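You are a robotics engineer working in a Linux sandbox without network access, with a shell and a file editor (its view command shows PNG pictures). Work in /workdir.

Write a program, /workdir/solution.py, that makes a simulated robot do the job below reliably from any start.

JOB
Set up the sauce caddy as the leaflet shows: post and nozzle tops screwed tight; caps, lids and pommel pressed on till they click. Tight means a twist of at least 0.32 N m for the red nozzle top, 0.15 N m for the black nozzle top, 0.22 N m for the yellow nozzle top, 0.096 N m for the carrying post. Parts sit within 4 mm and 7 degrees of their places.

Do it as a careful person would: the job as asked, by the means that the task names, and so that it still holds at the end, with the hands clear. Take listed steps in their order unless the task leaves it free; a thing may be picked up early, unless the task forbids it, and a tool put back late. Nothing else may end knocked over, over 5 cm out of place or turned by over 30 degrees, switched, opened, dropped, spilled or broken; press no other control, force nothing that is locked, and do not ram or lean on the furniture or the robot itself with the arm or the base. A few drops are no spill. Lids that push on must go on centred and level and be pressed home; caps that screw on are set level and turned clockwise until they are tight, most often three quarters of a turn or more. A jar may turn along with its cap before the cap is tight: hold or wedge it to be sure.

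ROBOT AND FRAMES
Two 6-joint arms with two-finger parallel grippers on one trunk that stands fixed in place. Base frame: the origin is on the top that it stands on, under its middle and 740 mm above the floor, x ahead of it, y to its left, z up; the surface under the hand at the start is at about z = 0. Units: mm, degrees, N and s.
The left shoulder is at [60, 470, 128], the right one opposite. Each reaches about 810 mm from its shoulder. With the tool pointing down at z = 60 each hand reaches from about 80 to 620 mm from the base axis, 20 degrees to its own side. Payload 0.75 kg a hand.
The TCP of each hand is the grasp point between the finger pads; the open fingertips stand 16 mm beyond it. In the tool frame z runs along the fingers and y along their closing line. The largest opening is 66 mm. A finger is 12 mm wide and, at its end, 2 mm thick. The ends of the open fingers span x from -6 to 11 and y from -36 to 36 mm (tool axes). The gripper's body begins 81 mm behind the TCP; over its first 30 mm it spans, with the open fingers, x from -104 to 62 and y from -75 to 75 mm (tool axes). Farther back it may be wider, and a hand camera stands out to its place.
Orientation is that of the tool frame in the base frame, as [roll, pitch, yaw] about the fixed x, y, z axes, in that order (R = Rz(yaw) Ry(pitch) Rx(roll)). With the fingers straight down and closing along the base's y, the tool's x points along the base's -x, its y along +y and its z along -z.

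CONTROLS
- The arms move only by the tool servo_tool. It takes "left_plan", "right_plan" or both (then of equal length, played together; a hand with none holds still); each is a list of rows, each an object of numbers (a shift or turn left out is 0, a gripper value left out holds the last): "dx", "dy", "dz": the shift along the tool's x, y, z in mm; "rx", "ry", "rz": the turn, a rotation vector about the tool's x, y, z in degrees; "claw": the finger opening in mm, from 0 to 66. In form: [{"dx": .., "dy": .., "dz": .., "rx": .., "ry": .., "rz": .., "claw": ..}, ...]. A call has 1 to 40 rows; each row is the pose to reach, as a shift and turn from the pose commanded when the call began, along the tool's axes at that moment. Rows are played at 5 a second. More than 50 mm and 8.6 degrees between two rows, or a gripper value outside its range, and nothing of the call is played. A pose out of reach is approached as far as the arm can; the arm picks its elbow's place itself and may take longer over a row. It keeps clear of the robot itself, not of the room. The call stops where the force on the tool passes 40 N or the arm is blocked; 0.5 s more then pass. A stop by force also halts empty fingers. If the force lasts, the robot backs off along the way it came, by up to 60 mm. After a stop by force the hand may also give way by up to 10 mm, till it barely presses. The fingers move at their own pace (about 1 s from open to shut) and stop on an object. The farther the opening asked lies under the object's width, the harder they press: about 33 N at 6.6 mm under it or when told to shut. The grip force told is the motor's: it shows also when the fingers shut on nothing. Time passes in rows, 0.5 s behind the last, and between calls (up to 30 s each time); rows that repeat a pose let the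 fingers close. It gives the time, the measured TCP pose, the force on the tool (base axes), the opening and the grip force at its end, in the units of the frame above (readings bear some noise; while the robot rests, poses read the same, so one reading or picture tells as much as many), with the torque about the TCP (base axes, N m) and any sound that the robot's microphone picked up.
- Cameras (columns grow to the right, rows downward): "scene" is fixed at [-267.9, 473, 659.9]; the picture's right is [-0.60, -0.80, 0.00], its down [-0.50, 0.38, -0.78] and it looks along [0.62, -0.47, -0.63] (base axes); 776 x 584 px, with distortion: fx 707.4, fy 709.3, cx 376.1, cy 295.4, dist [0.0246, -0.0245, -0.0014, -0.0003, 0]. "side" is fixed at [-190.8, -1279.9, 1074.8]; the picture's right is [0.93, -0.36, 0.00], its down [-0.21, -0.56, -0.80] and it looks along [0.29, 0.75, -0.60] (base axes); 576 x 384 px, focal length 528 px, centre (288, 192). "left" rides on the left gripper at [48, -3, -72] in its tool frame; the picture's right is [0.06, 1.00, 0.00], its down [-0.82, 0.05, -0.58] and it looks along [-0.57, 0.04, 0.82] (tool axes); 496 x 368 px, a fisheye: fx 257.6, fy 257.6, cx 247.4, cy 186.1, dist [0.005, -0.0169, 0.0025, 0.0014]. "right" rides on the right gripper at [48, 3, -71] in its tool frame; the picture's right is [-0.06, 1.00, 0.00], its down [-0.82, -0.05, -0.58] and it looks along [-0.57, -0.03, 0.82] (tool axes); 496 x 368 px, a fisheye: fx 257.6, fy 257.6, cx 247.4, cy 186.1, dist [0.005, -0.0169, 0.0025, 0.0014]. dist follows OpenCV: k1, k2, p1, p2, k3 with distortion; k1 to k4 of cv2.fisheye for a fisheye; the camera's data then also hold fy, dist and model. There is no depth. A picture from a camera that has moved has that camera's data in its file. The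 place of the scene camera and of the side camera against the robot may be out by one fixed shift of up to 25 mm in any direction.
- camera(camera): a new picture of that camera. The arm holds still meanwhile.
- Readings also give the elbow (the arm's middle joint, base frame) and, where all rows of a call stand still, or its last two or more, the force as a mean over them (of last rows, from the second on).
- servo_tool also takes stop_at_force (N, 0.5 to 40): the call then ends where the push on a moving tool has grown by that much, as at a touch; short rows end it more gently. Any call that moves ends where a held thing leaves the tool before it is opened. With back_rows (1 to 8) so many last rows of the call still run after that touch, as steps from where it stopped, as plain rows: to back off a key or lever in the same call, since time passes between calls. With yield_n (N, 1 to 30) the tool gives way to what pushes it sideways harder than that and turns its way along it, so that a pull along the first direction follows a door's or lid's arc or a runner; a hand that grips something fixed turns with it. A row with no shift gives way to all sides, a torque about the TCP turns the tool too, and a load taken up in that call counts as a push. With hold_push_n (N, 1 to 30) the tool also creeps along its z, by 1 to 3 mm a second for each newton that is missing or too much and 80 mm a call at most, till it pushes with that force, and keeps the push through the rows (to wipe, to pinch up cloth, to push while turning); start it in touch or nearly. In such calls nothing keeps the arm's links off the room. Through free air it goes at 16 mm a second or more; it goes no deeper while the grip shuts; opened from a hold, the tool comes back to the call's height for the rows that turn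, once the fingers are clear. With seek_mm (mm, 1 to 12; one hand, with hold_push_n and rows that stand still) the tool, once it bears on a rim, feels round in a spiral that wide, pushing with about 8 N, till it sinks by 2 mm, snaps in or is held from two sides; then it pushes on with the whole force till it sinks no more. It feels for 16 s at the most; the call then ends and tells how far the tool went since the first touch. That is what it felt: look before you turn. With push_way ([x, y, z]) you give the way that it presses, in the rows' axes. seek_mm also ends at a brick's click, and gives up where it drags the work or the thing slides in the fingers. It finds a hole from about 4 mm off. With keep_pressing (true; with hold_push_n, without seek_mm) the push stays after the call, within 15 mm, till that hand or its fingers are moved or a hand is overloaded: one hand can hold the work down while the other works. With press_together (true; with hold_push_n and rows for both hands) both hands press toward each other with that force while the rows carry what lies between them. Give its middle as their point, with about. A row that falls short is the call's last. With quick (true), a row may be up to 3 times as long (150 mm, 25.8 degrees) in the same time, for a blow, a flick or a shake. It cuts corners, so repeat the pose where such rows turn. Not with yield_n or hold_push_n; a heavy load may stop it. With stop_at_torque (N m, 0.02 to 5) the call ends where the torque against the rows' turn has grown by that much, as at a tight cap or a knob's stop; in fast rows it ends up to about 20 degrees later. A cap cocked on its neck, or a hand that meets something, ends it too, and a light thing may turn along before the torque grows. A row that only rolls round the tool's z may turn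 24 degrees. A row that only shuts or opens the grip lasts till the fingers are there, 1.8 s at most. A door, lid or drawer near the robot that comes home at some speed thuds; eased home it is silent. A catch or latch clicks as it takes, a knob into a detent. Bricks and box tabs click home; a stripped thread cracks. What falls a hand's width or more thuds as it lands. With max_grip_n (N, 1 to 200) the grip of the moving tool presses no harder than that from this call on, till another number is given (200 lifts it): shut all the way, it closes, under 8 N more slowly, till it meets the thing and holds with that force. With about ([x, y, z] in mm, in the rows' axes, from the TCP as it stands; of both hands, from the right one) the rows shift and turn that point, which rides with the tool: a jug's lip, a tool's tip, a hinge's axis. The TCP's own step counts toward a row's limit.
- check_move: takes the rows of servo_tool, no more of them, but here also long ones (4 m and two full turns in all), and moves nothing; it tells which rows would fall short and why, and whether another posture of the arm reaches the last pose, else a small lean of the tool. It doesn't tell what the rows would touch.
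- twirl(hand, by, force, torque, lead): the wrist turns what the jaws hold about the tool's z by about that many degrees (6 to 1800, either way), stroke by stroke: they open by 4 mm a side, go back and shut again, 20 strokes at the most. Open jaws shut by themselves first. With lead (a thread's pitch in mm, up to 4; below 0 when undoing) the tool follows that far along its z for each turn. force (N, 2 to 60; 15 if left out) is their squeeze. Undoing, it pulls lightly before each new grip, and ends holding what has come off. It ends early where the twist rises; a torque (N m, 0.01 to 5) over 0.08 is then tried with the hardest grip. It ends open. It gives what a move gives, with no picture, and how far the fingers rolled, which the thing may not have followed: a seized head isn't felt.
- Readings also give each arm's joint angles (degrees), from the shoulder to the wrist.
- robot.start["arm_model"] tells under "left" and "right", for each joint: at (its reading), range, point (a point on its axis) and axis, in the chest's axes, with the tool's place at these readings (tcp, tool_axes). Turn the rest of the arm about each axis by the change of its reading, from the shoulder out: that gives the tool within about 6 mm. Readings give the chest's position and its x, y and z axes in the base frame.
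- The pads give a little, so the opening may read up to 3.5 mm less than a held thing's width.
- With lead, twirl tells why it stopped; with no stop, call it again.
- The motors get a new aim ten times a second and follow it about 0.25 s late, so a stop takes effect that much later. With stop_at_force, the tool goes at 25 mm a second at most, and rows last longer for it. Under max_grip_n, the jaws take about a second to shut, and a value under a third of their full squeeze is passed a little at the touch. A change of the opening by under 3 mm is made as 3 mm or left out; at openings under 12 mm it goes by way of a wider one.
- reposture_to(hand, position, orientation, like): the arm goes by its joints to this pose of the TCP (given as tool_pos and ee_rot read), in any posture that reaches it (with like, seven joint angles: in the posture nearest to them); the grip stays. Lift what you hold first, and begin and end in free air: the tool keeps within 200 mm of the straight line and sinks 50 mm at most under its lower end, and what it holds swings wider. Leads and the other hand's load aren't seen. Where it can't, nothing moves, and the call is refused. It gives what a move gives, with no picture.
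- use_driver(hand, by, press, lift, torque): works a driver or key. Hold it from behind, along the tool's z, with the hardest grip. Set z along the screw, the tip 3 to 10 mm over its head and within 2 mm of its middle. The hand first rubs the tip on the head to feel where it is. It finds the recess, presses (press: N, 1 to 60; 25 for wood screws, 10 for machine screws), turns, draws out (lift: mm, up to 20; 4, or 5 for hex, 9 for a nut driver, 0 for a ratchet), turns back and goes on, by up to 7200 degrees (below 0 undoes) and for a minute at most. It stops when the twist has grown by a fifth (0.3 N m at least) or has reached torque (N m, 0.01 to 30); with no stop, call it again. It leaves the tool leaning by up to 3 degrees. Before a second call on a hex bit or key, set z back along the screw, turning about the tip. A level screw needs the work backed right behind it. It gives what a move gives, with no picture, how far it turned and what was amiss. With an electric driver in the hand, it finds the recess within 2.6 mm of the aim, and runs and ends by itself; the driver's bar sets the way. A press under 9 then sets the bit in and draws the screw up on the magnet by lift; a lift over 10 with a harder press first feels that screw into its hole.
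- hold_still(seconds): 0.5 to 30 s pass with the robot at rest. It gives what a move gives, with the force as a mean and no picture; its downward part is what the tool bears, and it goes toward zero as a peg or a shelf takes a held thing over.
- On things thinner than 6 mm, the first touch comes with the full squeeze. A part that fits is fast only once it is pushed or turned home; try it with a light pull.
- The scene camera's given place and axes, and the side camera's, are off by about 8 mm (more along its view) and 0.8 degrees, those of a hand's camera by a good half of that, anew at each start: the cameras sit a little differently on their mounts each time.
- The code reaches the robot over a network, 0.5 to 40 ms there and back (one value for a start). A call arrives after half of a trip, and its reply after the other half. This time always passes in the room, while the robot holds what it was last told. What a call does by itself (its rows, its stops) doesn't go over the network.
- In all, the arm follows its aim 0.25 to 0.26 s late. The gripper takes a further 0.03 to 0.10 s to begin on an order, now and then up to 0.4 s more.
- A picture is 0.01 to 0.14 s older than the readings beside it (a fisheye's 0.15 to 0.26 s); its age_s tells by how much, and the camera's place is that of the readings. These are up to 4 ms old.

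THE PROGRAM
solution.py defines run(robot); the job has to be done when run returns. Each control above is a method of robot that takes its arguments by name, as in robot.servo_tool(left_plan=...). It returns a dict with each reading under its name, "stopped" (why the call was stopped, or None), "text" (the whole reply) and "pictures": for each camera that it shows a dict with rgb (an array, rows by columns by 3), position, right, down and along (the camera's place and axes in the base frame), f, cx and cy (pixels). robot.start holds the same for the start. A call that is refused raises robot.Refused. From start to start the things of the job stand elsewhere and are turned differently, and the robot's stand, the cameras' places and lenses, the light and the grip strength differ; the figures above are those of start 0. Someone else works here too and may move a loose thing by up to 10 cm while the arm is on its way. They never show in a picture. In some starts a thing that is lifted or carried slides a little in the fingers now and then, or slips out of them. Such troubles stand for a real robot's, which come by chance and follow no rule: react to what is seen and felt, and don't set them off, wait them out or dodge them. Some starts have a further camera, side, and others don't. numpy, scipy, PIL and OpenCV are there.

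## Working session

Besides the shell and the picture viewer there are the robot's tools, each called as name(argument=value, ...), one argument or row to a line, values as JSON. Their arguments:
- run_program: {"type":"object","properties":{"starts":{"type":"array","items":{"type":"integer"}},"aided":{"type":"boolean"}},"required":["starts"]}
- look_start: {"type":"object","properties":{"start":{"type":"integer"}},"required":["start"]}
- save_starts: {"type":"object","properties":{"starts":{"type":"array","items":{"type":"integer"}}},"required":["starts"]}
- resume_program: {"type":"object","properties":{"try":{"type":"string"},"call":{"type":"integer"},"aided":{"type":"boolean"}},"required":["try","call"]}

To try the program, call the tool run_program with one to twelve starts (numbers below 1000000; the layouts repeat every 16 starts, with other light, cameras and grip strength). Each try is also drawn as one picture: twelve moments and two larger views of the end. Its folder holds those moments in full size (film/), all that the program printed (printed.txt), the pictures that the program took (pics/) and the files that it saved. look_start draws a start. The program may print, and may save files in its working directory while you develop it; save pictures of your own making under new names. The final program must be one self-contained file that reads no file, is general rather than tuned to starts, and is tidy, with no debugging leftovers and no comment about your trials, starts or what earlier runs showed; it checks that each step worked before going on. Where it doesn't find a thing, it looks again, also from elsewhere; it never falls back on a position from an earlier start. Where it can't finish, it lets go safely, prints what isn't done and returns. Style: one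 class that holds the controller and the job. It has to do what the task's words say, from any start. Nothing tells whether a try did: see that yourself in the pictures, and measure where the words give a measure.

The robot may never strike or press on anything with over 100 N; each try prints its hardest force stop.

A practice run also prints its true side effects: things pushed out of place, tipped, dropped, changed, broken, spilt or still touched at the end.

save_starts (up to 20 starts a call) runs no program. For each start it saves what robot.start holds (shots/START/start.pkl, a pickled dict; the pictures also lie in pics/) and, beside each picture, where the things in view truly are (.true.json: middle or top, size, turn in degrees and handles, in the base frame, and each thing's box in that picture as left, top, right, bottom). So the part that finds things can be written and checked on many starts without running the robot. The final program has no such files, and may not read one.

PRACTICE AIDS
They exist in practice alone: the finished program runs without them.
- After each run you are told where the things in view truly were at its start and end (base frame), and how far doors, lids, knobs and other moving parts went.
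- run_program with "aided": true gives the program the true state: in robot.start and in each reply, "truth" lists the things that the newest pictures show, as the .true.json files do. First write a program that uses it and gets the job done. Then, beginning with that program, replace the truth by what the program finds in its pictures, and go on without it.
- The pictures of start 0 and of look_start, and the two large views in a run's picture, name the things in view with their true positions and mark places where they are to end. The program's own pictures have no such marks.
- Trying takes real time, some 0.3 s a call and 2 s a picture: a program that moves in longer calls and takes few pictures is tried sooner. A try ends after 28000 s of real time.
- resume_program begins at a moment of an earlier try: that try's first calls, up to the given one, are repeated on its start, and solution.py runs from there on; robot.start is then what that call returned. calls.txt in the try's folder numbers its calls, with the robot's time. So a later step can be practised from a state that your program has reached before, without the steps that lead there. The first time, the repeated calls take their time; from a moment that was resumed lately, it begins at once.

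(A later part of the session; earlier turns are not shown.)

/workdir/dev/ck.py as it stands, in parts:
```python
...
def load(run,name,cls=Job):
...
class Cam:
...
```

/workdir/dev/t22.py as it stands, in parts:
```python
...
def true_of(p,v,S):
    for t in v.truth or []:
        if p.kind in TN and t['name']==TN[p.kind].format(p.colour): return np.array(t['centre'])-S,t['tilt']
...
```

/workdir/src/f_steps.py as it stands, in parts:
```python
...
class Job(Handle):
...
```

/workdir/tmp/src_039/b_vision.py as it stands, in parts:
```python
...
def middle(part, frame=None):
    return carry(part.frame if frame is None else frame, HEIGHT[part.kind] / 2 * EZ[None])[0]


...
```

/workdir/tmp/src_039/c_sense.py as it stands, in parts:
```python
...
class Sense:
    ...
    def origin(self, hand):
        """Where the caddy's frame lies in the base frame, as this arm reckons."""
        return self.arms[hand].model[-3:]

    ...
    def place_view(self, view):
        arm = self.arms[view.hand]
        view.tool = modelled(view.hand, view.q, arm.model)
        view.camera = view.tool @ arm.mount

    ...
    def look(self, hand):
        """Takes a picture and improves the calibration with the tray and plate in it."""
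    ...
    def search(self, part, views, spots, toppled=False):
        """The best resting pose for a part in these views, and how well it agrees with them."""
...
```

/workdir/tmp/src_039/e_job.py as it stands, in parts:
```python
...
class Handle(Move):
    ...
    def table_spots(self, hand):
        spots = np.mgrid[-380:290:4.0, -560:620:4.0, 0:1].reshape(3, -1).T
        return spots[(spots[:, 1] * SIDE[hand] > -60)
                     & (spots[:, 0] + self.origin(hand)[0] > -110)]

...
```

```bash
cd /workdir/dev; cat > t52.py <<'EOF'
from ck import *
from t22 import true_of
for run in sys.argv[1:]:
    D=pickle.load(open(f'/workdir/runs/{run}/log.pkl','rb'));r=Cam();r.start=D['start'];c=Job(r);V={h:[] for h in SIDE};t=time.time();ag=[]
    for e in [e for e in D['log'] if e['name']=='camera'][:11]:
        r.r=e['r'];c.now=e['last'];h=e['k']['camera'];v=c.look(h);v.truth=e['r']['truth'];V[h].append(v);ag.append(v.agree)
    S=np.array([*STUD[int(run.split('start')[1])%16][:2],0]);E=[];t=time.time()-t
    for h in SIDE:
        for v in V[h]: c.place_view(v)
    for p in c.parts.values():
        if p.frame is None:
            h='left' if p.colour in SAUCES else 'right';s,p.frame=c.search(p,V[h],c.table_spots(h))
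            T=[x for x in (true_of(p,v,S) for v in V[h]) if x]
            if T: E.append(np.linalg.norm(middle(p)-T[0][0]))
    print(run,ag,c.origin('left'),c.origin('right'),np.array(E),'%.1fs'%t)
EOF
export OMP_NUM_THREADS=1 OPENBLAS_NUM_THREADS=1; python t52.py 038_start16 038_start22 037_start3 & python t52.py 038_start25 038_start28 037_start7; wait
```

```text
038_start16 [212, 96, 120, 181, 141, 165, 243, 120, 199, 143, 137] [278.3 -57.1   0. ] [279.8 -58.9  -0.2] [0.6 0.4 0.3 0.3 0.4 0.7 2.1 2.6 1.9 0.6 0.4 0.5 0.5] 1.0s
038_start22 [213, 97, 127, 185, 151, 177, 247, 121, 197, 154, 162] [327.2 -53.   -0.5] [334.2 -54.6  -0.1] [0.6 0.9 0.4 0.3 0.6 0.5 0.2 0.9 1.9 0.6 0.3 0.4 0.7] 0.9s
037_start3 [233, 99, 119, 178, 145, 173, 252, 101, 189, 140, 139] [279.  -51.8   0.4] [281.2 -50.4  -0. ] [1.  0.5 0.4 0.5 0.2 1.  1.4 2.3 1.9 0.9 0.4 0.4 0.5] 0.9s
038_start25 [201, 94, 111, 181, 143, 163, 241, 118, 188, 138, 156] [285.2  -2.6   0.2] [283.5  -2.3  -0.1] [0.8 0.3 0.3 0.4 0.3 0.6 0.6 2.5 2.1 0.5 0.3 0.4 0.4] 1.1s
038_start28 [222, 97, 135, 191, 142, 169, 211, 119, 188, 147, 162] [324.3  -5.8   0.2] [321.3  -4.7  -0.2] [0.4 0.6 7.  0.3 0.7 0.1 1.9 2.5 2.  1.1 0.4 0.6 1. ] 0.9s
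037_start7 [190, 97, 122, 199, 149, 174, 221, 120, 196, 153, 155] [234.4  -5.    0.3] [227.5  -4.7  -0.1] [0.8 0.2 0.5 0.3 0.4 0.5 2.3 2.1 0.9 0.7 0.5 0.2 0.3] 1.0s
```

run_program(
  starts=[17,18,19,20,21,24,26,27,29,30,31,32],
  aided=true,
)

```text
start 17: the program ran to its end; ended at 1083 s after 769 calls; force stops 0; side effects: none; picture: runs/039_start17/film.png
truly, at the start (base frame, mm): red squeeze bottle middle [482.0, 394.0, 57.0], turned -78.0 degrees; black squeeze bottle middle [397.0, 240.0, 66.0], turned 70.0 degrees; yellow squeeze bottle middle [227.0, 295.0, 66.0], turned -90.0 degrees; green relish pot middle [407.0, -275.0, 31.0], turned -90.0 degrees; relish spoon middle [427.0, 60.0, 60.0], turned -90.0 degrees; orange relish pot middle [219.0, -283.0, 31.0], turned -68.0 degrees; relish spoon middle [427.0, 10.0, 60.0], turned -90.0 degrees; blue relish pot middle [317.0, -275.0, 31.0], turned -90.0 degrees; relish spoon middle [427.0, -40.0, 60.0], turned -90.0 degrees; red nozzle top middle [319.0, 408.0, 22.0], turned -179.0 degrees; red tip cap middle [296.0, 174.0, 16.0], turned -54.0 degrees; black nozzle top middle [109.0, 347.0, 22.0], turned -60.0 degrees; black tip cap middle [423.0, 114.0, 16.0], turned 13.0 degrees; yellow nozzle top middle [317.0, 218.0, 31.0], turned -90.0 degrees; yellow tip cap middle [353.0, 126.0, 16.0], turned 113.0 degrees; green pot lid middle [227.0, -375.0, 15.0], turned -90.0 degrees
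truly, at the end (base frame, mm): red squeeze bottle middle [326.0, 59.0, 72.0], turned -153.0 degrees; black squeeze bottle middle [325.0, -18.0, 72.0], turned -1.0 degrees; yellow squeeze bottle middle [324.0, -101.0, 72.0], turned 59.0 degrees; green relish pot middle [225.0, 61.0, 37.0], turned -48.0 degrees; relish spoon middle [331.0, -176.0, 66.0], turned -86.0 degrees; orange relish pot middle [226.0, -18.0, 37.0], turned -53.0 degrees; relish spoon middle [276.0, -175.0, 66.0], turned -90.0 degrees; blue relish pot middle [225.0, -98.0, 37.0], turned -60.0 degrees; relish spoon middle [221.0, -175.0, 66.0], turned -90.0 degrees; red nozzle top middle [326.0, 59.0, 138.0], turned 110.0 degrees; red tip cap middle [326.0, 59.0, 156.0], turned -5.0 degrees; black nozzle top middle [325.0, -18.0, 138.0], turned 51.0 degrees; black tip cap middle [325.0, -18.0, 156.0], turned 30.0 degrees; yellow nozzle top middle [324.0, -101.0, 138.0], turned 80.0 degrees; yellow tip cap middle [324.0, -101.0, 156.0], turned 67.0 degrees; green pot lid middle [225.0, 61.0, 56.0], turned -46.0 degrees

start 18: the program ran to its end; ended at 1118 s after 781 calls; force stops 0; side effects: none; picture: runs/039_start18/film.png
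truly, at the start (base frame, mm): red squeeze bottle middle [317.0, 295.0, 66.0], turned -90.0 degrees; black squeeze bottle middle [407.0, 295.0, 66.0], turned -90.0 degrees; yellow squeeze bottle middle [227.0, 295.0, 66.0], turned -90.0 degrees; green relish pot middle [407.0, -275.0, 31.0], turned -90.0 degrees; relish spoon middle [427.0, 60.0, 60.0], turned -90.0 degrees; orange relish pot middle [206.0, -275.0, 31.0], turned -29.0 degrees; relish spoon middle [427.0, 10.0, 60.0], turned -90.0 degrees; blue relish pot middle [307.0, -279.0, 31.0], turned 85.0 degrees; relish spoon middle [427.0, -40.0, 60.0], turned -90.0 degrees; red nozzle top middle [471.0, 391.0, 22.0], turned -168.0 degrees; red tip cap middle [135.0, 124.0, 7.0], turned -67.0 degrees; black nozzle top middle [17.0, 196.0, 22.0], turned 119.0 degrees; black tip cap middle [337.0, 237.0, 16.0], turned -51.0 degrees; yellow nozzle top middle [391.0, 146.0, 31.0], turned -31.0 degrees; yellow tip cap middle [355.0, 365.0, 7.0], turned 19.0 degrees; green pot lid middle [269.0, -470.0, 6.0], turned -6.0 degrees
truly, at the end (base frame, mm): red squeeze bottle middle [328.0, 62.0, 72.0], turned 83.0 degrees; black squeeze bottle middle [327.0, -17.0, 72.0], turned 178.0 degrees; yellow squeeze bottle middle [327.0, -96.0, 72.0], turned 150.0 degrees; green relish pot middle [227.0, 61.0, 37.0], turned -47.0 degrees; relish spoon middle [331.0, -174.0, 66.0], turned -89.0 degrees; orange relish pot middle [227.0, -16.0, 37.0], turned -14.0 degrees; relish spoon middle [277.0, -174.0, 66.0], turned -89.0 degrees; blue relish pot middle [228.0, -97.0, 37.0], turned 115.0 degrees; relish spoon middle [222.0, -175.0, 66.0], turned -89.0 degrees; red nozzle top middle [328.0, 62.0, 138.0], turned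 -19.0 degrees; red tip cap middle [328.0, 62.0, 156.0], turned 23.0 degrees; black nozzle top middle [327.0, -17.0, 138.0], turned 117.0 degrees; black tip cap middle [327.0, -17.0, 156.0], turned 128.0 degrees; yellow nozzle top middle [327.0, -96.0, 138.0], turned -165.0 degrees; yellow tip cap middle [327.0, -96.0, 156.0], turned -87.0 degrees; green pot lid middle [227.0, 61.0, 56.0], turned 65.0 degrees

start 19: the program ran to its end; ended at 1175 s after 884 calls; force stops 0; side effects: none; picture: runs/039_start19/film.png
truly, at the start (base frame, mm): red squeeze bottle middle [338.0, 280.0, 66.0], turned -161.0 degrees; black squeeze bottle middle [411.0, 390.0, 57.0], turned 178.0 degrees; yellow squeeze bottle middle [171.0, 373.0, 57.0], turned 17.0 degrees; green relish pot middle [438.0, -296.0, 31.0], turned -137.0 degrees; relish spoon middle [427.0, 60.0, 60.0], turned -90.0 degrees; orange relish pot middle [230.0, -250.0, 31.0], turned -111.0 degrees; relish spoon middle [427.0, 10.0, 60.0], turned -90.0 degrees; blue relish pot middle [304.0, -305.0, 31.0], turned 79.0 degrees; relish spoon middle [427.0, -40.0, 60.0], turned -90.0 degrees; red nozzle top middle [407.0, 218.0, 31.0], turned -90.0 degrees; red tip cap middle [199.0, 141.0, 16.0], turned -91.0 degrees; black nozzle top middle [132.0, 224.0, 22.0], turned 100.0 degrees; black tip cap middle [418.0, 109.0, 16.0], turned -55.0 degrees; yellow nozzle top middle [349.0, 384.0, 22.0], turned -96.0 degrees; yellow tip cap middle [400.0, -21.0, 16.0], turned 20.0 degrees; green pot lid middle [212.0, -388.0, 15.0], turned -62.0 degrees
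truly, at the end (base frame, mm): red squeeze bottle middle [324.0, 57.0, 72.0], turned 149.0 degrees; black squeeze bottle middle [325.0, -22.0, 72.0], turned 86.0 degrees; yellow squeeze bottle middle [323.0, -103.0, 72.0], turned 135.0 degrees; green relish pot middle [223.0, 57.0, 37.0], turned -91.0 degrees; relish spoon middle [329.0, -180.0, 66.0], turned -89.0 degrees; orange relish pot middle [223.0, -24.0, 37.0], turned -68.0 degrees; relish spoon middle [274.0, -179.0, 66.0], turned -91.0 degrees; blue relish pot middle [223.0, -104.0, 37.0], turned 109.0 degrees; relish spoon middle [219.0, -179.0, 66.0], turned -91.0 degrees; red nozzle top middle [324.0, 57.0, 138.0], turned -136.0 degrees; red tip cap middle [324.0, 57.0, 156.0], turned 94.0 degrees; black nozzle top middle [325.0, -22.0, 138.0], turned 51.0 degrees; black tip cap middle [325.0, -22.0, 156.0], turned 112.0 degrees; yellow nozzle top middle [323.0, -103.0, 138.0], turned 10.0 degrees; yellow tip cap middle [323.0, -103.0, 156.0], turned -114.0 degrees; green pot lid middle [223.0, 57.0, 56.0], turned 117.0 degrees

start 20: the program ran to its end; ended at 1674 s after 1093 calls; force stops 0; side effects: none; picture: runs/039_start20/film.png
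truly, at the start (base frame, mm): red squeeze bottle middle [456.0, 384.0, 57.0], turned 64.0 degrees; black squeeze bottle middle [407.0, 295.0, 66.0], turned -90.0 degrees; yellow squeeze bottle middle [223.0, 368.0, 57.0], turned 129.0 degrees; green relish pot middle [385.0, -294.0, 31.0], turned 19.0 degrees; relish spoon middle [427.0, 60.0, 60.0], turned -90.0 degrees; orange relish pot middle [209.0, -277.0, 31.0], turned 119.0 degrees; relish spoon middle [427.0, 10.0, 60.0], turned -90.0 degrees; blue relish pot middle [298.0, -287.0, 31.0], turned 21.0 degrees; relish spoon middle [427.0, -40.0, 60.0], turned -90.0 degrees; red nozzle top middle [381.0, 209.0, 31.0], turned 64.0 degrees; red tip cap middle [193.0, 155.0, 16.0], turned 167.0 degrees; black nozzle top middle [207.0, 239.0, 31.0], turned -56.0 degrees; black tip cap middle [419.0, 130.0, 16.0], turned 92.0 degrees; yellow nozzle top middle [317.0, 218.0, 31.0], turned -90.0 degrees; yellow tip cap middle [438.0, 176.0, 16.0], turned 1.0 degrees; green pot lid middle [227.0, -375.0, 15.0], turned -90.0 degrees
truly, at the end (base frame, mm): red squeeze bottle middle [330.0, 57.0, 72.0], turned -2.0 degrees; black squeeze bottle middle [328.0, -23.0, 72.0], turned -146.0 degrees; yellow squeeze bottle middle [329.0, -100.0, 72.0], turned -120.0 degrees; green relish pot middle [228.0, 58.0, 37.0], turned 64.0 degrees; relish spoon middle [334.0, -179.0, 66.0], turned -89.0 degrees; orange relish pot middle [227.0, -22.0, 37.0], turned 134.0 degrees; relish spoon middle [280.0, -179.0, 66.0], turned -89.0 degrees; blue relish pot middle [229.0, -103.0, 37.0], turned 82.0 degrees; relish spoon middle [224.0, -179.0, 66.0], turned -88.0 degrees; red nozzle top middle [330.0, 57.0, 138.0], turned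 17.0 degrees; red tip cap middle [330.0, 57.0, 156.0], turned 38.0 degrees; black nozzle top middle [328.0, -23.0, 138.0], turned -140.0 degrees; black tip cap middle [328.0, -23.0, 156.0], turned 86.0 degrees; yellow nozzle top middle [329.0, -100.0, 138.0], turned 65.0 degrees; yellow tip cap middle [329.0, -100.0, 156.0], turned 16.0 degrees; green pot lid middle [228.0, 58.0, 56.0], turned -45.0 degrees

start 21: the program ran to its end; ended at 1159 s after 789 calls; force stops 0; side effects: none; picture: runs/039_start21/film.png
truly, at the start (base frame, mm): red squeeze bottle middle [466.0, 82.0, 66.0], turned 5.0 degrees; black squeeze bottle middle [437.0, 213.0, 66.0], turned 178.0 degrees; yellow squeeze bottle middle [148.0, 287.0, 57.0], turned 16.0 degrees; green relish pot middle [457.0, -325.0, 31.0], turned -90.0 degrees; relish spoon middle [477.0, 10.0, 60.0], turned -90.0 degrees; orange relish pot middle [277.0, -325.0, 31.0], turned -90.0 degrees; relish spoon middle [477.0, -40.0, 60.0], turned -90.0 degrees; blue relish pot middle [367.0, -325.0, 31.0], turned -90.0 degrees; relish spoon middle [477.0, -90.0, 60.0], turned -90.0 degrees; red nozzle top middle [422.0, 148.0, 31.0], turned -90.0 degrees; red tip cap middle [207.0, 126.0, 7.0], turned 1.0 degrees; black nozzle top middle [277.0, 168.0, 31.0], turned -90.0 degrees; black tip cap middle [373.0, 327.0, 7.0], turned -118.0 degrees; yellow nozzle top middle [367.0, 168.0, 31.0], turned -90.0 degrees; yellow tip cap middle [489.0, 145.0, 16.0], turned 84.0 degrees; green pot lid middle [277.0, -425.0, 15.0], turned -90.0 degrees
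truly, at the end (base frame, mm): red squeeze bottle middle [375.0, 9.0, 72.0], turned 179.0 degrees; black squeeze bottle middle [374.0, -68.0, 72.0], turned -2.0 degrees; yellow squeeze bottle middle [375.0, -149.0, 72.0], turned -63.0 degrees; green relish pot middle [275.0, 13.0, 37.0], turned -37.0 degrees; relish spoon middle [380.0, -225.0, 66.0], turned -89.0 degrees; orange relish pot middle [273.0, -69.0, 37.0], turned -62.0 degrees; relish spoon middle [325.0, -225.0, 66.0], turned -89.0 degrees; blue relish pot middle [273.0, -148.0, 37.0], turned -61.0 degrees; relish spoon middle [269.0, -225.0, 66.0], turned -90.0 degrees; red nozzle top middle [375.0, 9.0, 138.0], turned 91.0 degrees; red tip cap middle [375.0, 9.0, 156.0], turned 121.0 degrees; black nozzle top middle [374.0, -68.0, 138.0], turned 124.0 degrees; black tip cap middle [374.0, -68.0, 156.0], turned 103.0 degrees; yellow nozzle top middle [375.0, -149.0, 138.0], turned 157.0 degrees; yellow tip cap middle [375.0, -149.0, 156.0], turned -88.0 degrees; green pot lid middle [275.0, 13.0, 56.0], turned -36.0 degrees

start 24: the program ran to its end; ended at 1534 s after 989 calls; force stops 0; side effects: none; picture: runs/039_start24/film.png
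truly, at the start (base frame, mm): red squeeze bottle middle [510.0, 346.0, 57.0], turned -141.0 degrees; black squeeze bottle middle [458.0, 261.0, 66.0], turned 0.0 degrees; yellow squeeze bottle middle [285.0, 197.0, 66.0], turned -32.0 degrees; green relish pot middle [457.0, -325.0, 31.0], turned -90.0 degrees; relish spoon middle [477.0, 10.0, 60.0], turned -90.0 degrees; orange relish pot middle [268.0, -349.0, 31.0], turned 170.0 degrees; relish spoon middle [477.0, -40.0, 60.0], turned -90.0 degrees; blue relish pot middle [367.0, -325.0, 31.0], turned -90.0 degrees; relish spoon middle [477.0, -90.0, 60.0], turned -90.0 degrees; red nozzle top middle [418.0, 341.0, 22.0], turned -172.0 degrees; red tip cap middle [182.0, 30.0, 7.0], turned -143.0 degrees; black nozzle top middle [112.0, 280.0, 22.0], turned -168.0 degrees; black tip cap middle [482.0, 65.0, 16.0], turned -45.0 degrees; yellow nozzle top middle [383.0, 137.0, 31.0], turned 104.0 degrees; yellow tip cap middle [370.0, 259.0, 16.0], turned 113.0 degrees; green pot lid middle [277.0, -425.0, 15.0], turned -90.0 degrees
truly, at the end (base frame, mm): red squeeze bottle middle [376.0, 10.0, 72.0], turned 0.0 degrees; black squeeze bottle middle [375.0, -68.0, 72.0], turned 150.0 degrees; yellow squeeze bottle middle [375.0, -148.0, 72.0], turned -92.0 degrees; green relish pot middle [275.0, 11.0, 37.0], turned -45.0 degrees; relish spoon middle [379.0, -226.0, 66.0], turned -89.0 degrees; orange relish pot middle [274.0, -67.0, 37.0], turned -161.0 degrees; relish spoon middle [325.0, -225.0, 66.0], turned -89.0 degrees; blue relish pot middle [274.0, -149.0, 37.0], turned -14.0 degrees; relish spoon middle [270.0, -224.0, 66.0], turned -88.0 degrees; red nozzle top middle [376.0, 10.0, 138.0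], turned -7.0 degrees; red tip cap middle [376.0, 10.0, 156.0], turned 137.0 degrees; black nozzle top middle [375.0, -68.0, 138.0], turned 148.0 degrees; black tip cap middle [375.0, -68.0, 156.0], turned -98.0 degrees; yellow nozzle top middle [375.0, -148.0, 138.0], turned 8.0 degrees; yellow tip cap middle [375.0, -148.0, 156.0], turned -134.0 degrees; green pot lid middle [275.0, 11.0, 56.0], turned -30.0 degrees

start 26: the program ran to its end; ended at 1052 s after 716 calls; force stops 0; side effects: none; picture: runs/039_start26/film.png
truly, at the start (base frame, mm): red squeeze bottle middle [476.0, 393.0, 57.0], turned -156.0 degrees; black squeeze bottle middle [431.0, 245.0, 66.0], turned -123.0 degrees; yellow squeeze bottle middle [141.0, 250.0, 57.0], turned 120.0 degrees; green relish pot middle [393.0, -280.0, 31.0], turned -7.0 degrees; relish spoon middle [427.0, 60.0, 60.0], turned -90.0 degrees; orange relish pot middle [227.0, -275.0, 31.0], turned -90.0 degrees; relish spoon middle [427.0, 10.0, 60.0], turned -90.0 degrees; blue relish pot middle [317.0, -275.0, 31.0], turned -90.0 degrees; relish spoon middle [427.0, -40.0, 60.0], turned -90.0 degrees; red nozzle top middle [345.0, 288.0, 31.0], turned -80.0 degrees; red tip cap middle [143.0, 49.0, 7.0], turned 19.0 degrees; black nozzle top middle [227.0, 218.0, 31.0], turned -90.0 degrees; black tip cap middle [315.0, 373.0, 7.0], turned 157.0 degrees; yellow nozzle top middle [317.0, 218.0, 31.0], turned -90.0 degrees; yellow tip cap middle [391.0, 172.0, 16.0], turned -68.0 degrees; green pot lid middle [227.0, -392.0, 15.0], turned -22.0 degrees
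truly, at the end (base frame, mm): red squeeze bottle middle [324.0, 66.0, 72.0], turned -13.0 degrees; black squeeze bottle middle [326.0, -13.0, 72.0], turned -2.0 degrees; yellow squeeze bottle middle [327.0, -93.0, 72.0], turned -61.0 degrees; green relish pot middle [224.0, 66.0, 37.0], turned 37.0 degrees; relish spoon middle [333.0, -171.0, 66.0], turned -89.0 degrees; orange relish pot middle [226.0, -14.0, 37.0], turned -61.0 degrees; relish spoon middle [278.0, -172.0, 66.0], turned -79.0 degrees; blue relish pot middle [226.0, -96.0, 37.0], turned -60.0 degrees; relish spoon middle [223.0, -172.0, 66.0], turned -90.0 degrees; red nozzle top middle [324.0, 66.0, 138.0], turned 102.0 degrees; red tip cap middle [324.0, 66.0, 156.0], turned -63.0 degrees; black nozzle top middle [326.0, -13.0, 138.0], turned 76.0 degrees; black tip cap middle [326.0, -13.0, 156.0], turned -170.0 degrees; yellow nozzle top middle [327.0, -93.0, 138.0], turned 106.0 degrees; yellow tip cap middle [327.0, -93.0, 156.0], turned 0.0 degrees; green pot lid middle [224.0, 66.0, 56.0], turned 53.0 degrees

start 27: the program ran to its end; ended at 1290 s after 1015 calls; force stops 0; side effects: none; picture: runs/039_start27/film.png
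truly, at the start (base frame, mm): red squeeze bottle middle [368.0, 385.0, 66.0], turned -143.0 degrees; black squeeze bottle middle [471.0, 478.0, 57.0], turned 119.0 degrees; yellow squeeze bottle middle [100.0, 318.0, 57.0], turned 86.0 degrees; green relish pot middle [412.0, -148.0, 31.0], turned -79.0 degrees; relish spoon middle [427.0, 160.0, 60.0], turned -90.0 degrees; orange relish pot middle [227.0, -175.0, 31.0], turned -90.0 degrees; relish spoon middle [427.0, 110.0, 60.0], turned -90.0 degrees; blue relish pot middle [317.0, -175.0, 31.0], turned -90.0 degrees; relish spoon middle [427.0, 60.0, 60.0], turned -90.0 degrees; red nozzle top middle [407.0, 318.0, 31.0], turned -90.0 degrees; red tip cap middle [206.0, 271.0, 16.0], turned 56.0 degrees; black nozzle top middle [256.0, 393.0, 31.0], turned -68.0 degrees; black tip cap middle [433.0, 379.0, 16.0], turned -70.0 degrees; yellow nozzle top middle [317.0, 318.0, 31.0], turned -90.0 degrees; yellow tip cap middle [333.0, 249.0, 16.0], turned -164.0 degrees; green pot lid middle [45.0, -314.0, 6.0], turned -86.0 degrees
truly, at the end (base frame, mm): red squeeze bottle middle [326.0, 165.0, 72.0], turned 148.0 degrees; black squeeze bottle middle [328.0, 84.0, 72.0], turned -120.0 degrees; yellow squeeze bottle middle [328.0, 6.0, 72.0], turned 90.0 degrees; green relish pot middle [226.0, 164.0, 37.0], turned -34.0 degrees; relish spoon middle [330.0, -72.0, 66.0], turned -92.0 degrees; orange relish pot middle [226.0, 84.0, 37.0], turned -90.0 degrees; relish spoon middle [277.0, -71.0, 66.0], turned -88.0 degrees; blue relish pot middle [225.0, 5.0, 37.0], turned -44.0 degrees; relish spoon middle [221.0, -71.0, 66.0], turned -88.0 degrees; red nozzle top middle [326.0, 165.0, 138.0], turned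 -149.0 degrees; red tip cap middle [326.0, 165.0, 156.0], turned 86.0 degrees; black nozzle top middle [328.0, 84.0, 138.0], turned 82.0 degrees; black tip cap middle [328.0, 84.0, 156.0], turned -165.0 degrees; yellow nozzle top middle [328.0, 6.0, 138.0], turned -115.0 degrees; yellow tip cap middle [328.0, 6.0, 156.0], turned -175.0 degrees; green pot lid middle [226.0, 164.0, 56.0], turned 33.0 degrees

start 29: the program ran to its end; ended at 1091 s after 778 calls; force stops 0; side effects: none; picture: runs/039_start29/film.png
truly, at the start (base frame, mm): red squeeze bottle middle [422.0, 294.0, 66.0], turned -103.0 degrees; black squeeze bottle middle [375.0, 409.0, 57.0], turned 0.0 degrees; yellow squeeze bottle middle [100.0, 335.0, 57.0], turned 103.0 degrees; green relish pot middle [451.0, -307.0, 31.0], turned 15.0 degrees; relish spoon middle [441.0, 46.0, 60.0], turned -90.0 degrees; orange relish pot middle [241.0, -289.0, 31.0], turned -90.0 degrees; relish spoon middle [441.0, -4.0, 60.0], turned -90.0 degrees; blue relish pot middle [363.0, -283.0, 31.0], turned -58.0 degrees; relish spoon middle [441.0, -54.0, 60.0], turned -90.0 degrees; red nozzle top middle [393.0, 223.0, 31.0], turned 71.0 degrees; red tip cap middle [273.0, 124.0, 16.0], turned -71.0 degrees; black nozzle top middle [256.0, 231.0, 31.0], turned 156.0 degrees; black tip cap middle [479.0, 363.0, 7.0], turned -78.0 degrees; yellow nozzle top middle [331.0, 204.0, 31.0], turned -90.0 degrees; yellow tip cap middle [415.0, 81.0, 16.0], turned 93.0 degrees; green pot lid middle [241.0, -389.0, 15.0], turned -90.0 degrees
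truly, at the end (base frame, mm): red squeeze bottle middle [340.0, 47.0, 72.0], turned 48.0 degrees; black squeeze bottle middle [339.0, -32.0, 72.0], turned 114.0 degrees; yellow squeeze bottle middle [338.0, -112.0, 72.0], turned -95.0 degrees; green relish pot middle [241.0, 48.0, 37.0], turned 75.0 degrees; relish spoon middle [344.0, -189.0, 66.0], turned -88.0 degrees; orange relish pot middle [239.0, -33.0, 37.0], turned -75.0 degrees; relish spoon middle [289.0, -189.0, 66.0], turned -90.0 degrees; blue relish pot middle [239.0, -112.0, 37.0], turned -28.0 degrees; relish spoon middle [234.0, -189.0, 66.0], turned -90.0 degrees; red nozzle top middle [340.0, 47.0, 138.0], turned -118.0 degrees; red tip cap middle [340.0, 47.0, 156.0], turned 85.0 degrees; black nozzle top middle [339.0, -32.0, 138.0], turned -45.0 degrees; black tip cap middle [339.0, -32.0, 156.0], turned 75.0 degrees; yellow nozzle top middle [338.0, -112.0, 138.0], turned 51.0 degrees; yellow tip cap middle [338.0, -112.0, 156.0], turned 73.0 degrees; green pot lid middle [241.0, 48.0, 56.0], turned -45.0 degrees

start 30: the program ran to its end; ended at 1619 s after 1025 calls; force stops 0; side effects: none; picture: runs/039_start30/film.png
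truly, at the start (base frame, mm): red squeeze bottle middle [414.0, 217.0, 66.0], turned 127.0 degrees; black squeeze bottle middle [453.0, 428.0, 57.0], turned 37.0 degrees; yellow squeeze bottle middle [232.0, 272.0, 66.0], turned -94.0 degrees; green relish pot middle [437.0, -223.0, 31.0], turned 125.0 degrees; relish spoon middle [427.0, 110.0, 60.0], turned -90.0 degrees; orange relish pot middle [215.0, -291.0, 31.0], turned 82.0 degrees; relish spoon middle [427.0, 60.0, 60.0], turned -90.0 degrees; blue relish pot middle [351.0, -234.0, 31.0], turned -152.0 degrees; relish spoon middle [427.0, 10.0, 60.0], turned -90.0 degrees; red nozzle top middle [428.0, 338.0, 31.0], turned -129.0 degrees; red tip cap middle [193.0, 216.0, 16.0], turned 105.0 degrees; black nozzle top middle [60.0, 296.0, 22.0], turned -117.0 degrees; black tip cap middle [326.0, 443.0, 7.0], turned -121.0 degrees; yellow nozzle top middle [317.0, 268.0, 31.0], turned -90.0 degrees; yellow tip cap middle [341.0, 179.0, 16.0], turned 53.0 degrees; green pot lid middle [257.0, -453.0, 6.0], turned -77.0 degrees
truly, at the end (base frame, mm): red squeeze bottle middle [326.0, 117.0, 72.0], turned -61.0 degrees; black squeeze bottle middle [327.0, 37.0, 72.0], turned 178.0 degrees; yellow squeeze bottle middle [326.0, -44.0, 72.0], turned 118.0 degrees; green relish pot middle [225.0, 115.0, 37.0], turned 154.0 degrees; relish spoon middle [332.0, -119.0, 66.0], turned -88.0 degrees; orange relish pot middle [226.0, 36.0, 37.0], turned 112.0 degrees; relish spoon middle [277.0, -121.0, 66.0], turned -89.0 degrees; blue relish pot middle [226.0, -43.0, 37.0], turned -122.0 degrees; relish spoon middle [223.0, -121.0, 66.0], turned -89.0 degrees; red nozzle top middle [326.0, 117.0, 138.0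], turned 33.0 degrees; red tip cap middle [326.0, 117.0, 156.0], turned 51.0 degrees; black nozzle top middle [327.0, 37.0, 138.0], turned 159.0 degrees; black tip cap middle [327.0, 37.0, 156.0], turned 151.0 degrees; yellow nozzle top middle [326.0, -44.0, 138.0], turned 48.0 degrees; yellow tip cap middle [326.0, -44.0, 156.0], turned 76.0 degrees; green pot lid middle [225.0, 115.0, 56.0], turned 56.0 degrees

start 31: the program ran to its end; ended at 1086 s after 801 calls; force stops 0; side effects: none; picture: runs/039_start31/film.png
truly, at the start (base frame, mm): red squeeze bottle middle [388.0, 270.0, 66.0], turned 125.0 degrees; black squeeze bottle middle [264.0, 439.0, 57.0], turned 99.0 degrees; yellow squeeze bottle middle [182.0, 295.0, 66.0], turned 161.0 degrees; green relish pot middle [357.0, -225.0, 31.0], turned -90.0 degrees; relish spoon middle [377.0, 110.0, 60.0], turned -90.0 degrees; orange relish pot middle [162.0, -226.0, 31.0], turned -109.0 degrees; relish spoon middle [377.0, 60.0, 60.0], turned -90.0 degrees; blue relish pot middle [285.0, -203.0, 31.0], turned -36.0 degrees; relish spoon middle [377.0, 10.0, 60.0], turned -90.0 degrees; red nozzle top middle [364.0, 358.0, 31.0], turned -95.0 degrees; red tip cap middle [172.0, 220.0, 16.0], turned 126.0 degrees; black nozzle top middle [93.0, 335.0, 22.0], turned -147.0 degrees; black tip cap middle [335.0, 143.0, 16.0], turned 40.0 degrees; yellow nozzle top middle [272.0, 242.0, 31.0], turned -33.0 degrees; yellow tip cap middle [369.0, 156.0, 16.0], turned 171.0 degrees; green pot lid middle [177.0, -325.0, 15.0], turned -90.0 degrees
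truly, at the end (base frame, mm): red squeeze bottle middle [277.0, 114.0, 72.0], turned 57.0 degrees; black squeeze bottle middle [277.0, 35.0, 72.0], turned -124.0 degrees; yellow squeeze bottle middle [276.0, -46.0, 72.0], turned -91.0 degrees; green relish pot middle [176.0, 114.0, 37.0], turned -47.0 degrees; relish spoon middle [282.0, -122.0, 66.0], turned -88.0 degrees; orange relish pot middle [177.0, 36.0, 37.0], turned -94.0 degrees; relish spoon middle [227.0, -122.0, 66.0], turned -88.0 degrees; blue relish pot middle [176.0, -46.0, 37.0], turned -2.0 degrees; relish spoon middle [172.0, -121.0, 66.0], turned -89.0 degrees; red nozzle top middle [277.0, 114.0, 138.0], turned -169.0 degrees; red tip cap middle [277.0, 114.0, 156.0], turned -172.0 degrees; black nozzle top middle [277.0, 35.0, 138.0], turned 114.0 degrees; black tip cap middle [277.0, 35.0, 156.0], turned -85.0 degrees; yellow nozzle top middle [276.0, -46.0, 138.0], turned 75.0 degrees; yellow tip cap middle [276.0, -46.0, 156.0], turned -15.0 degrees; green pot lid middle [176.0, 114.0, 56.0], turned -135.0 degrees

start 32: the program ran to its end; ended at 2017 s after 1465 calls; force stops 0; side effects: none; picture: runs/039_start32/film.png
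truly, at the start (base frame, mm): red squeeze bottle middle [328.0, 292.0, 66.0], turned -123.0 degrees; black squeeze bottle middle [392.0, 144.0, 66.0], turned 97.0 degrees; yellow squeeze bottle middle [133.0, 331.0, 57.0], turned -159.0 degrees; green relish pot middle [407.0, -275.0, 31.0], turned -90.0 degrees; relish spoon middle [427.0, 60.0, 60.0], turned -90.0 degrees; orange relish pot middle [212.0, -292.0, 31.0], turned -44.0 degrees; relish spoon middle [427.0, 10.0, 60.0], turned -90.0 degrees; blue relish pot middle [341.0, -260.0, 31.0], turned -5.0 degrees; relish spoon middle [427.0, -40.0, 60.0], turned -90.0 degrees; red nozzle top middle [407.0, 218.0, 31.0], turned -90.0 degrees; red tip cap middle [154.0, 141.0, 7.0], turned 59.0 degrees; black nozzle top middle [205.0, 224.0, 31.0], turned 33.0 degrees; black tip cap middle [398.0, 368.0, 7.0], turned -128.0 degrees; yellow nozzle top middle [317.0, 218.0, 31.0], turned -90.0 degrees; yellow tip cap middle [362.0, 375.0, 7.0], turned 38.0 degrees; green pot lid middle [219.0, -373.0, 15.0], turned -177.0 degrees
truly, at the end (base frame, mm): red squeeze bottle middle [330.0, 52.0, 72.0], turned 174.0 degrees; black squeeze bottle middle [331.0, -29.0, 72.0], turned 59.0 degrees; yellow squeeze bottle middle [332.0, -108.0, 72.0], turned -17.0 degrees; green relish pot middle [232.0, 52.0, 37.0], turned -45.0 degrees; relish spoon middle [338.0, -185.0, 66.0], turned -89.0 degrees; orange relish pot middle [230.0, -29.0, 37.0], turned -29.0 degrees; relish spoon middle [283.0, -185.0, 66.0], turned -89.0 degrees; blue relish pot middle [232.0, -107.0, 37.0], turned 67.0 degrees; relish spoon middle [227.0, -185.0, 66.0], turned -88.0 degrees; red nozzle top middle [330.0, 52.0, 138.0], turned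 -1.0 degrees; red tip cap middle [330.0, 52.0, 156.0], turned -41.0 degrees; black nozzle top middle [331.0, -29.0, 144.0], turned -109.0 degrees; black tip cap middle [125.0, 76.0, 9.0], turned 155.0 degrees; yellow nozzle top middle [332.0, -108.0, 138.0], turned 33.0 degrees; yellow tip cap middle [332.0, -108.0, 156.0], turned -87.0 degrees; green pot lid middle [232.0, 52.0, 56.0], turned -131.0 degrees
```

```bash
cd /workdir; for s in 17 18 19 20 21 24 26 27 29 30 31 32; do echo "== $s"; grep -nE "^[a-z]+( [a-z]+)?: |LEFT OVER|Error|force on the tool" runs/039_start$s/out.txt | cut -c1-200 | head -20; done
```

```text
== 17
66:red cap: the red cap is not where it was
378:LEFT OVER [] plate <[-1.3 -4.   0. ] z[ 0.   0.  57.3]> -0.04
== 18
380:LEFT OVER [] plate <[-0.4 -2.5  0. ] z[ 0.   0.  57.3]> -0.05
== 19
227:yellow cap: the yellow nozzle is not in its place
419:LEFT OVER [] plate <[-2.9 -7.   0. ] z[ 0.   0.  57.3]> -0.1
== 20
68:red cap: the red cap is not where it was
223:red nozzle: the red nozzle does not go in
279:black cap: the black cap does not sit in its place
285:black cap: the black cap is nowhere to be seen
294:black cap: the black cap is not where it was
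303:black cap: the black cap is not where it was
312:black cap: the black cap is not where it was
321:black cap: the black cap is not where it was
463:black cap: the black cap is not where it was
472:black cap: the black cap is not where it was
481:black cap: the black cap is not where it was
491:black cap: the black cap is not where it was
503:black cap: there is no way to take the black cap
512:black cap: the black cap is not where it was
529:LEFT OVER ['black cap'] plate <[ 2.1 -6.8  0. ] z[ 0.   0.  57.3]> 0.16
== 21
188:yellow cap: the yellow cap is not where it was
390:LEFT OVER [] plate <[-2.4 -3.   0. ] z[ 0.   0.  57.3]> -0.26
== 24
30:yellow cap: the yellow cap is not where it was
58:black cap: the black cap is not where it was
266:black cap: the black cap does not sit in its place
276:black cap: the black cap is not where it was
285:black cap: the black cap is not where it was
294:black cap: the black cap is not where it was
303:black cap: the black cap is not where it was
312:black cap: the black cap is not where it was
444:black cap: the black cap is not where it was
449:black cap: the black cap is nowhere to be seen
459:black cap: the black cap is not where it was
468:black cap: the black cap is not where it was
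478:black cap: the black cap is not where it was
488:black cap: the black cap is not where it was
505:LEFT OVER ['black cap'] plate <[-2.  -2.7  0. ] z[ 0.   0.  57.3]> -0.4
== 26
185:red nozzle: the red nozzle is not where it was
376:LEFT OVER [] plate <[-0.7  1.   0. ] z[ 0.   0.  57.3]> 0.62
== 27
37:black cap: the black cap is not where it was
168:yellow nozzle: the yellow nozzle does not go in
208:yellow nozzle: the yellow nozzle does not go in
451:LEFT OVER [] plate <[-1.  0.  0.] z[ 0.   0.  57.3]> -0.11
== 29
373:LEFT OVER [] plate <[-2.  -2.5  0. ] z[ 0.   0.  57.3]> -0.23
== 30
78:post: the post is not between the fingers
84:post: the post is nowhere to be seen
89:post: the post is nowhere to be seen
94:post: the post is nowhere to be seen
99:post: the post is nowhere to be seen
104:post: the post is nowhere to be seen
317:orange lid: the orange lid is not where it was
391:post: the post is nowhere to be seen
396:post: the post is nowhere to be seen
401:post: the post is nowhere to be seen
406:post: the post is nowhere to be seen
411:post: the post is nowhere to be seen
416:post: the post is nowhere to be seen
417:LEFT OVER ['post', 'pommel'] plate <[0.2 0.7 0. ] z[ 0.   0.  57.3]> -0.16
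== 31
373:LEFT OVER [] plate <[-0.1  0.3  0. ] z[ 0.   0.  57.3]> -0.1
== 32
46:black cap: the black cap is not where it was
174:black nozzle: the black nozzle is not between the fingers
180:black nozzle: the black nozzle is nowhere to be seen
185:black nozzle: the black nozzle is nowhere to be seen
196:black nozzle: the black nozzle is not where it was
204:black nozzle: there is no way to take the black nozzle
212:black nozzle: there is no way to take the black nozzle
231:red nozzle: the red bottle is not in its place
258:red nozzle: the red bottle is not in its place
298:red nozzle: the red nozzle does not go in
315:red nozzle: the red bottle is not in its place
355:red nozzle: the red nozzle does not go in
372:red nozzle: the red bottle is not in its place
386:yellow cap: the yellow nozzle is not in its place
405:yellow cap: the yellow nozzle is not in its place
424:yellow cap: the yellow nozzle is not in its place
443:yellow cap: the yellow nozzle is not in its place
504:green pot: the green pot does not go in
633:black nozzle: there is no way to take the black nozzle
638:black nozzle: the black nozzle is nowhere to be seen
```

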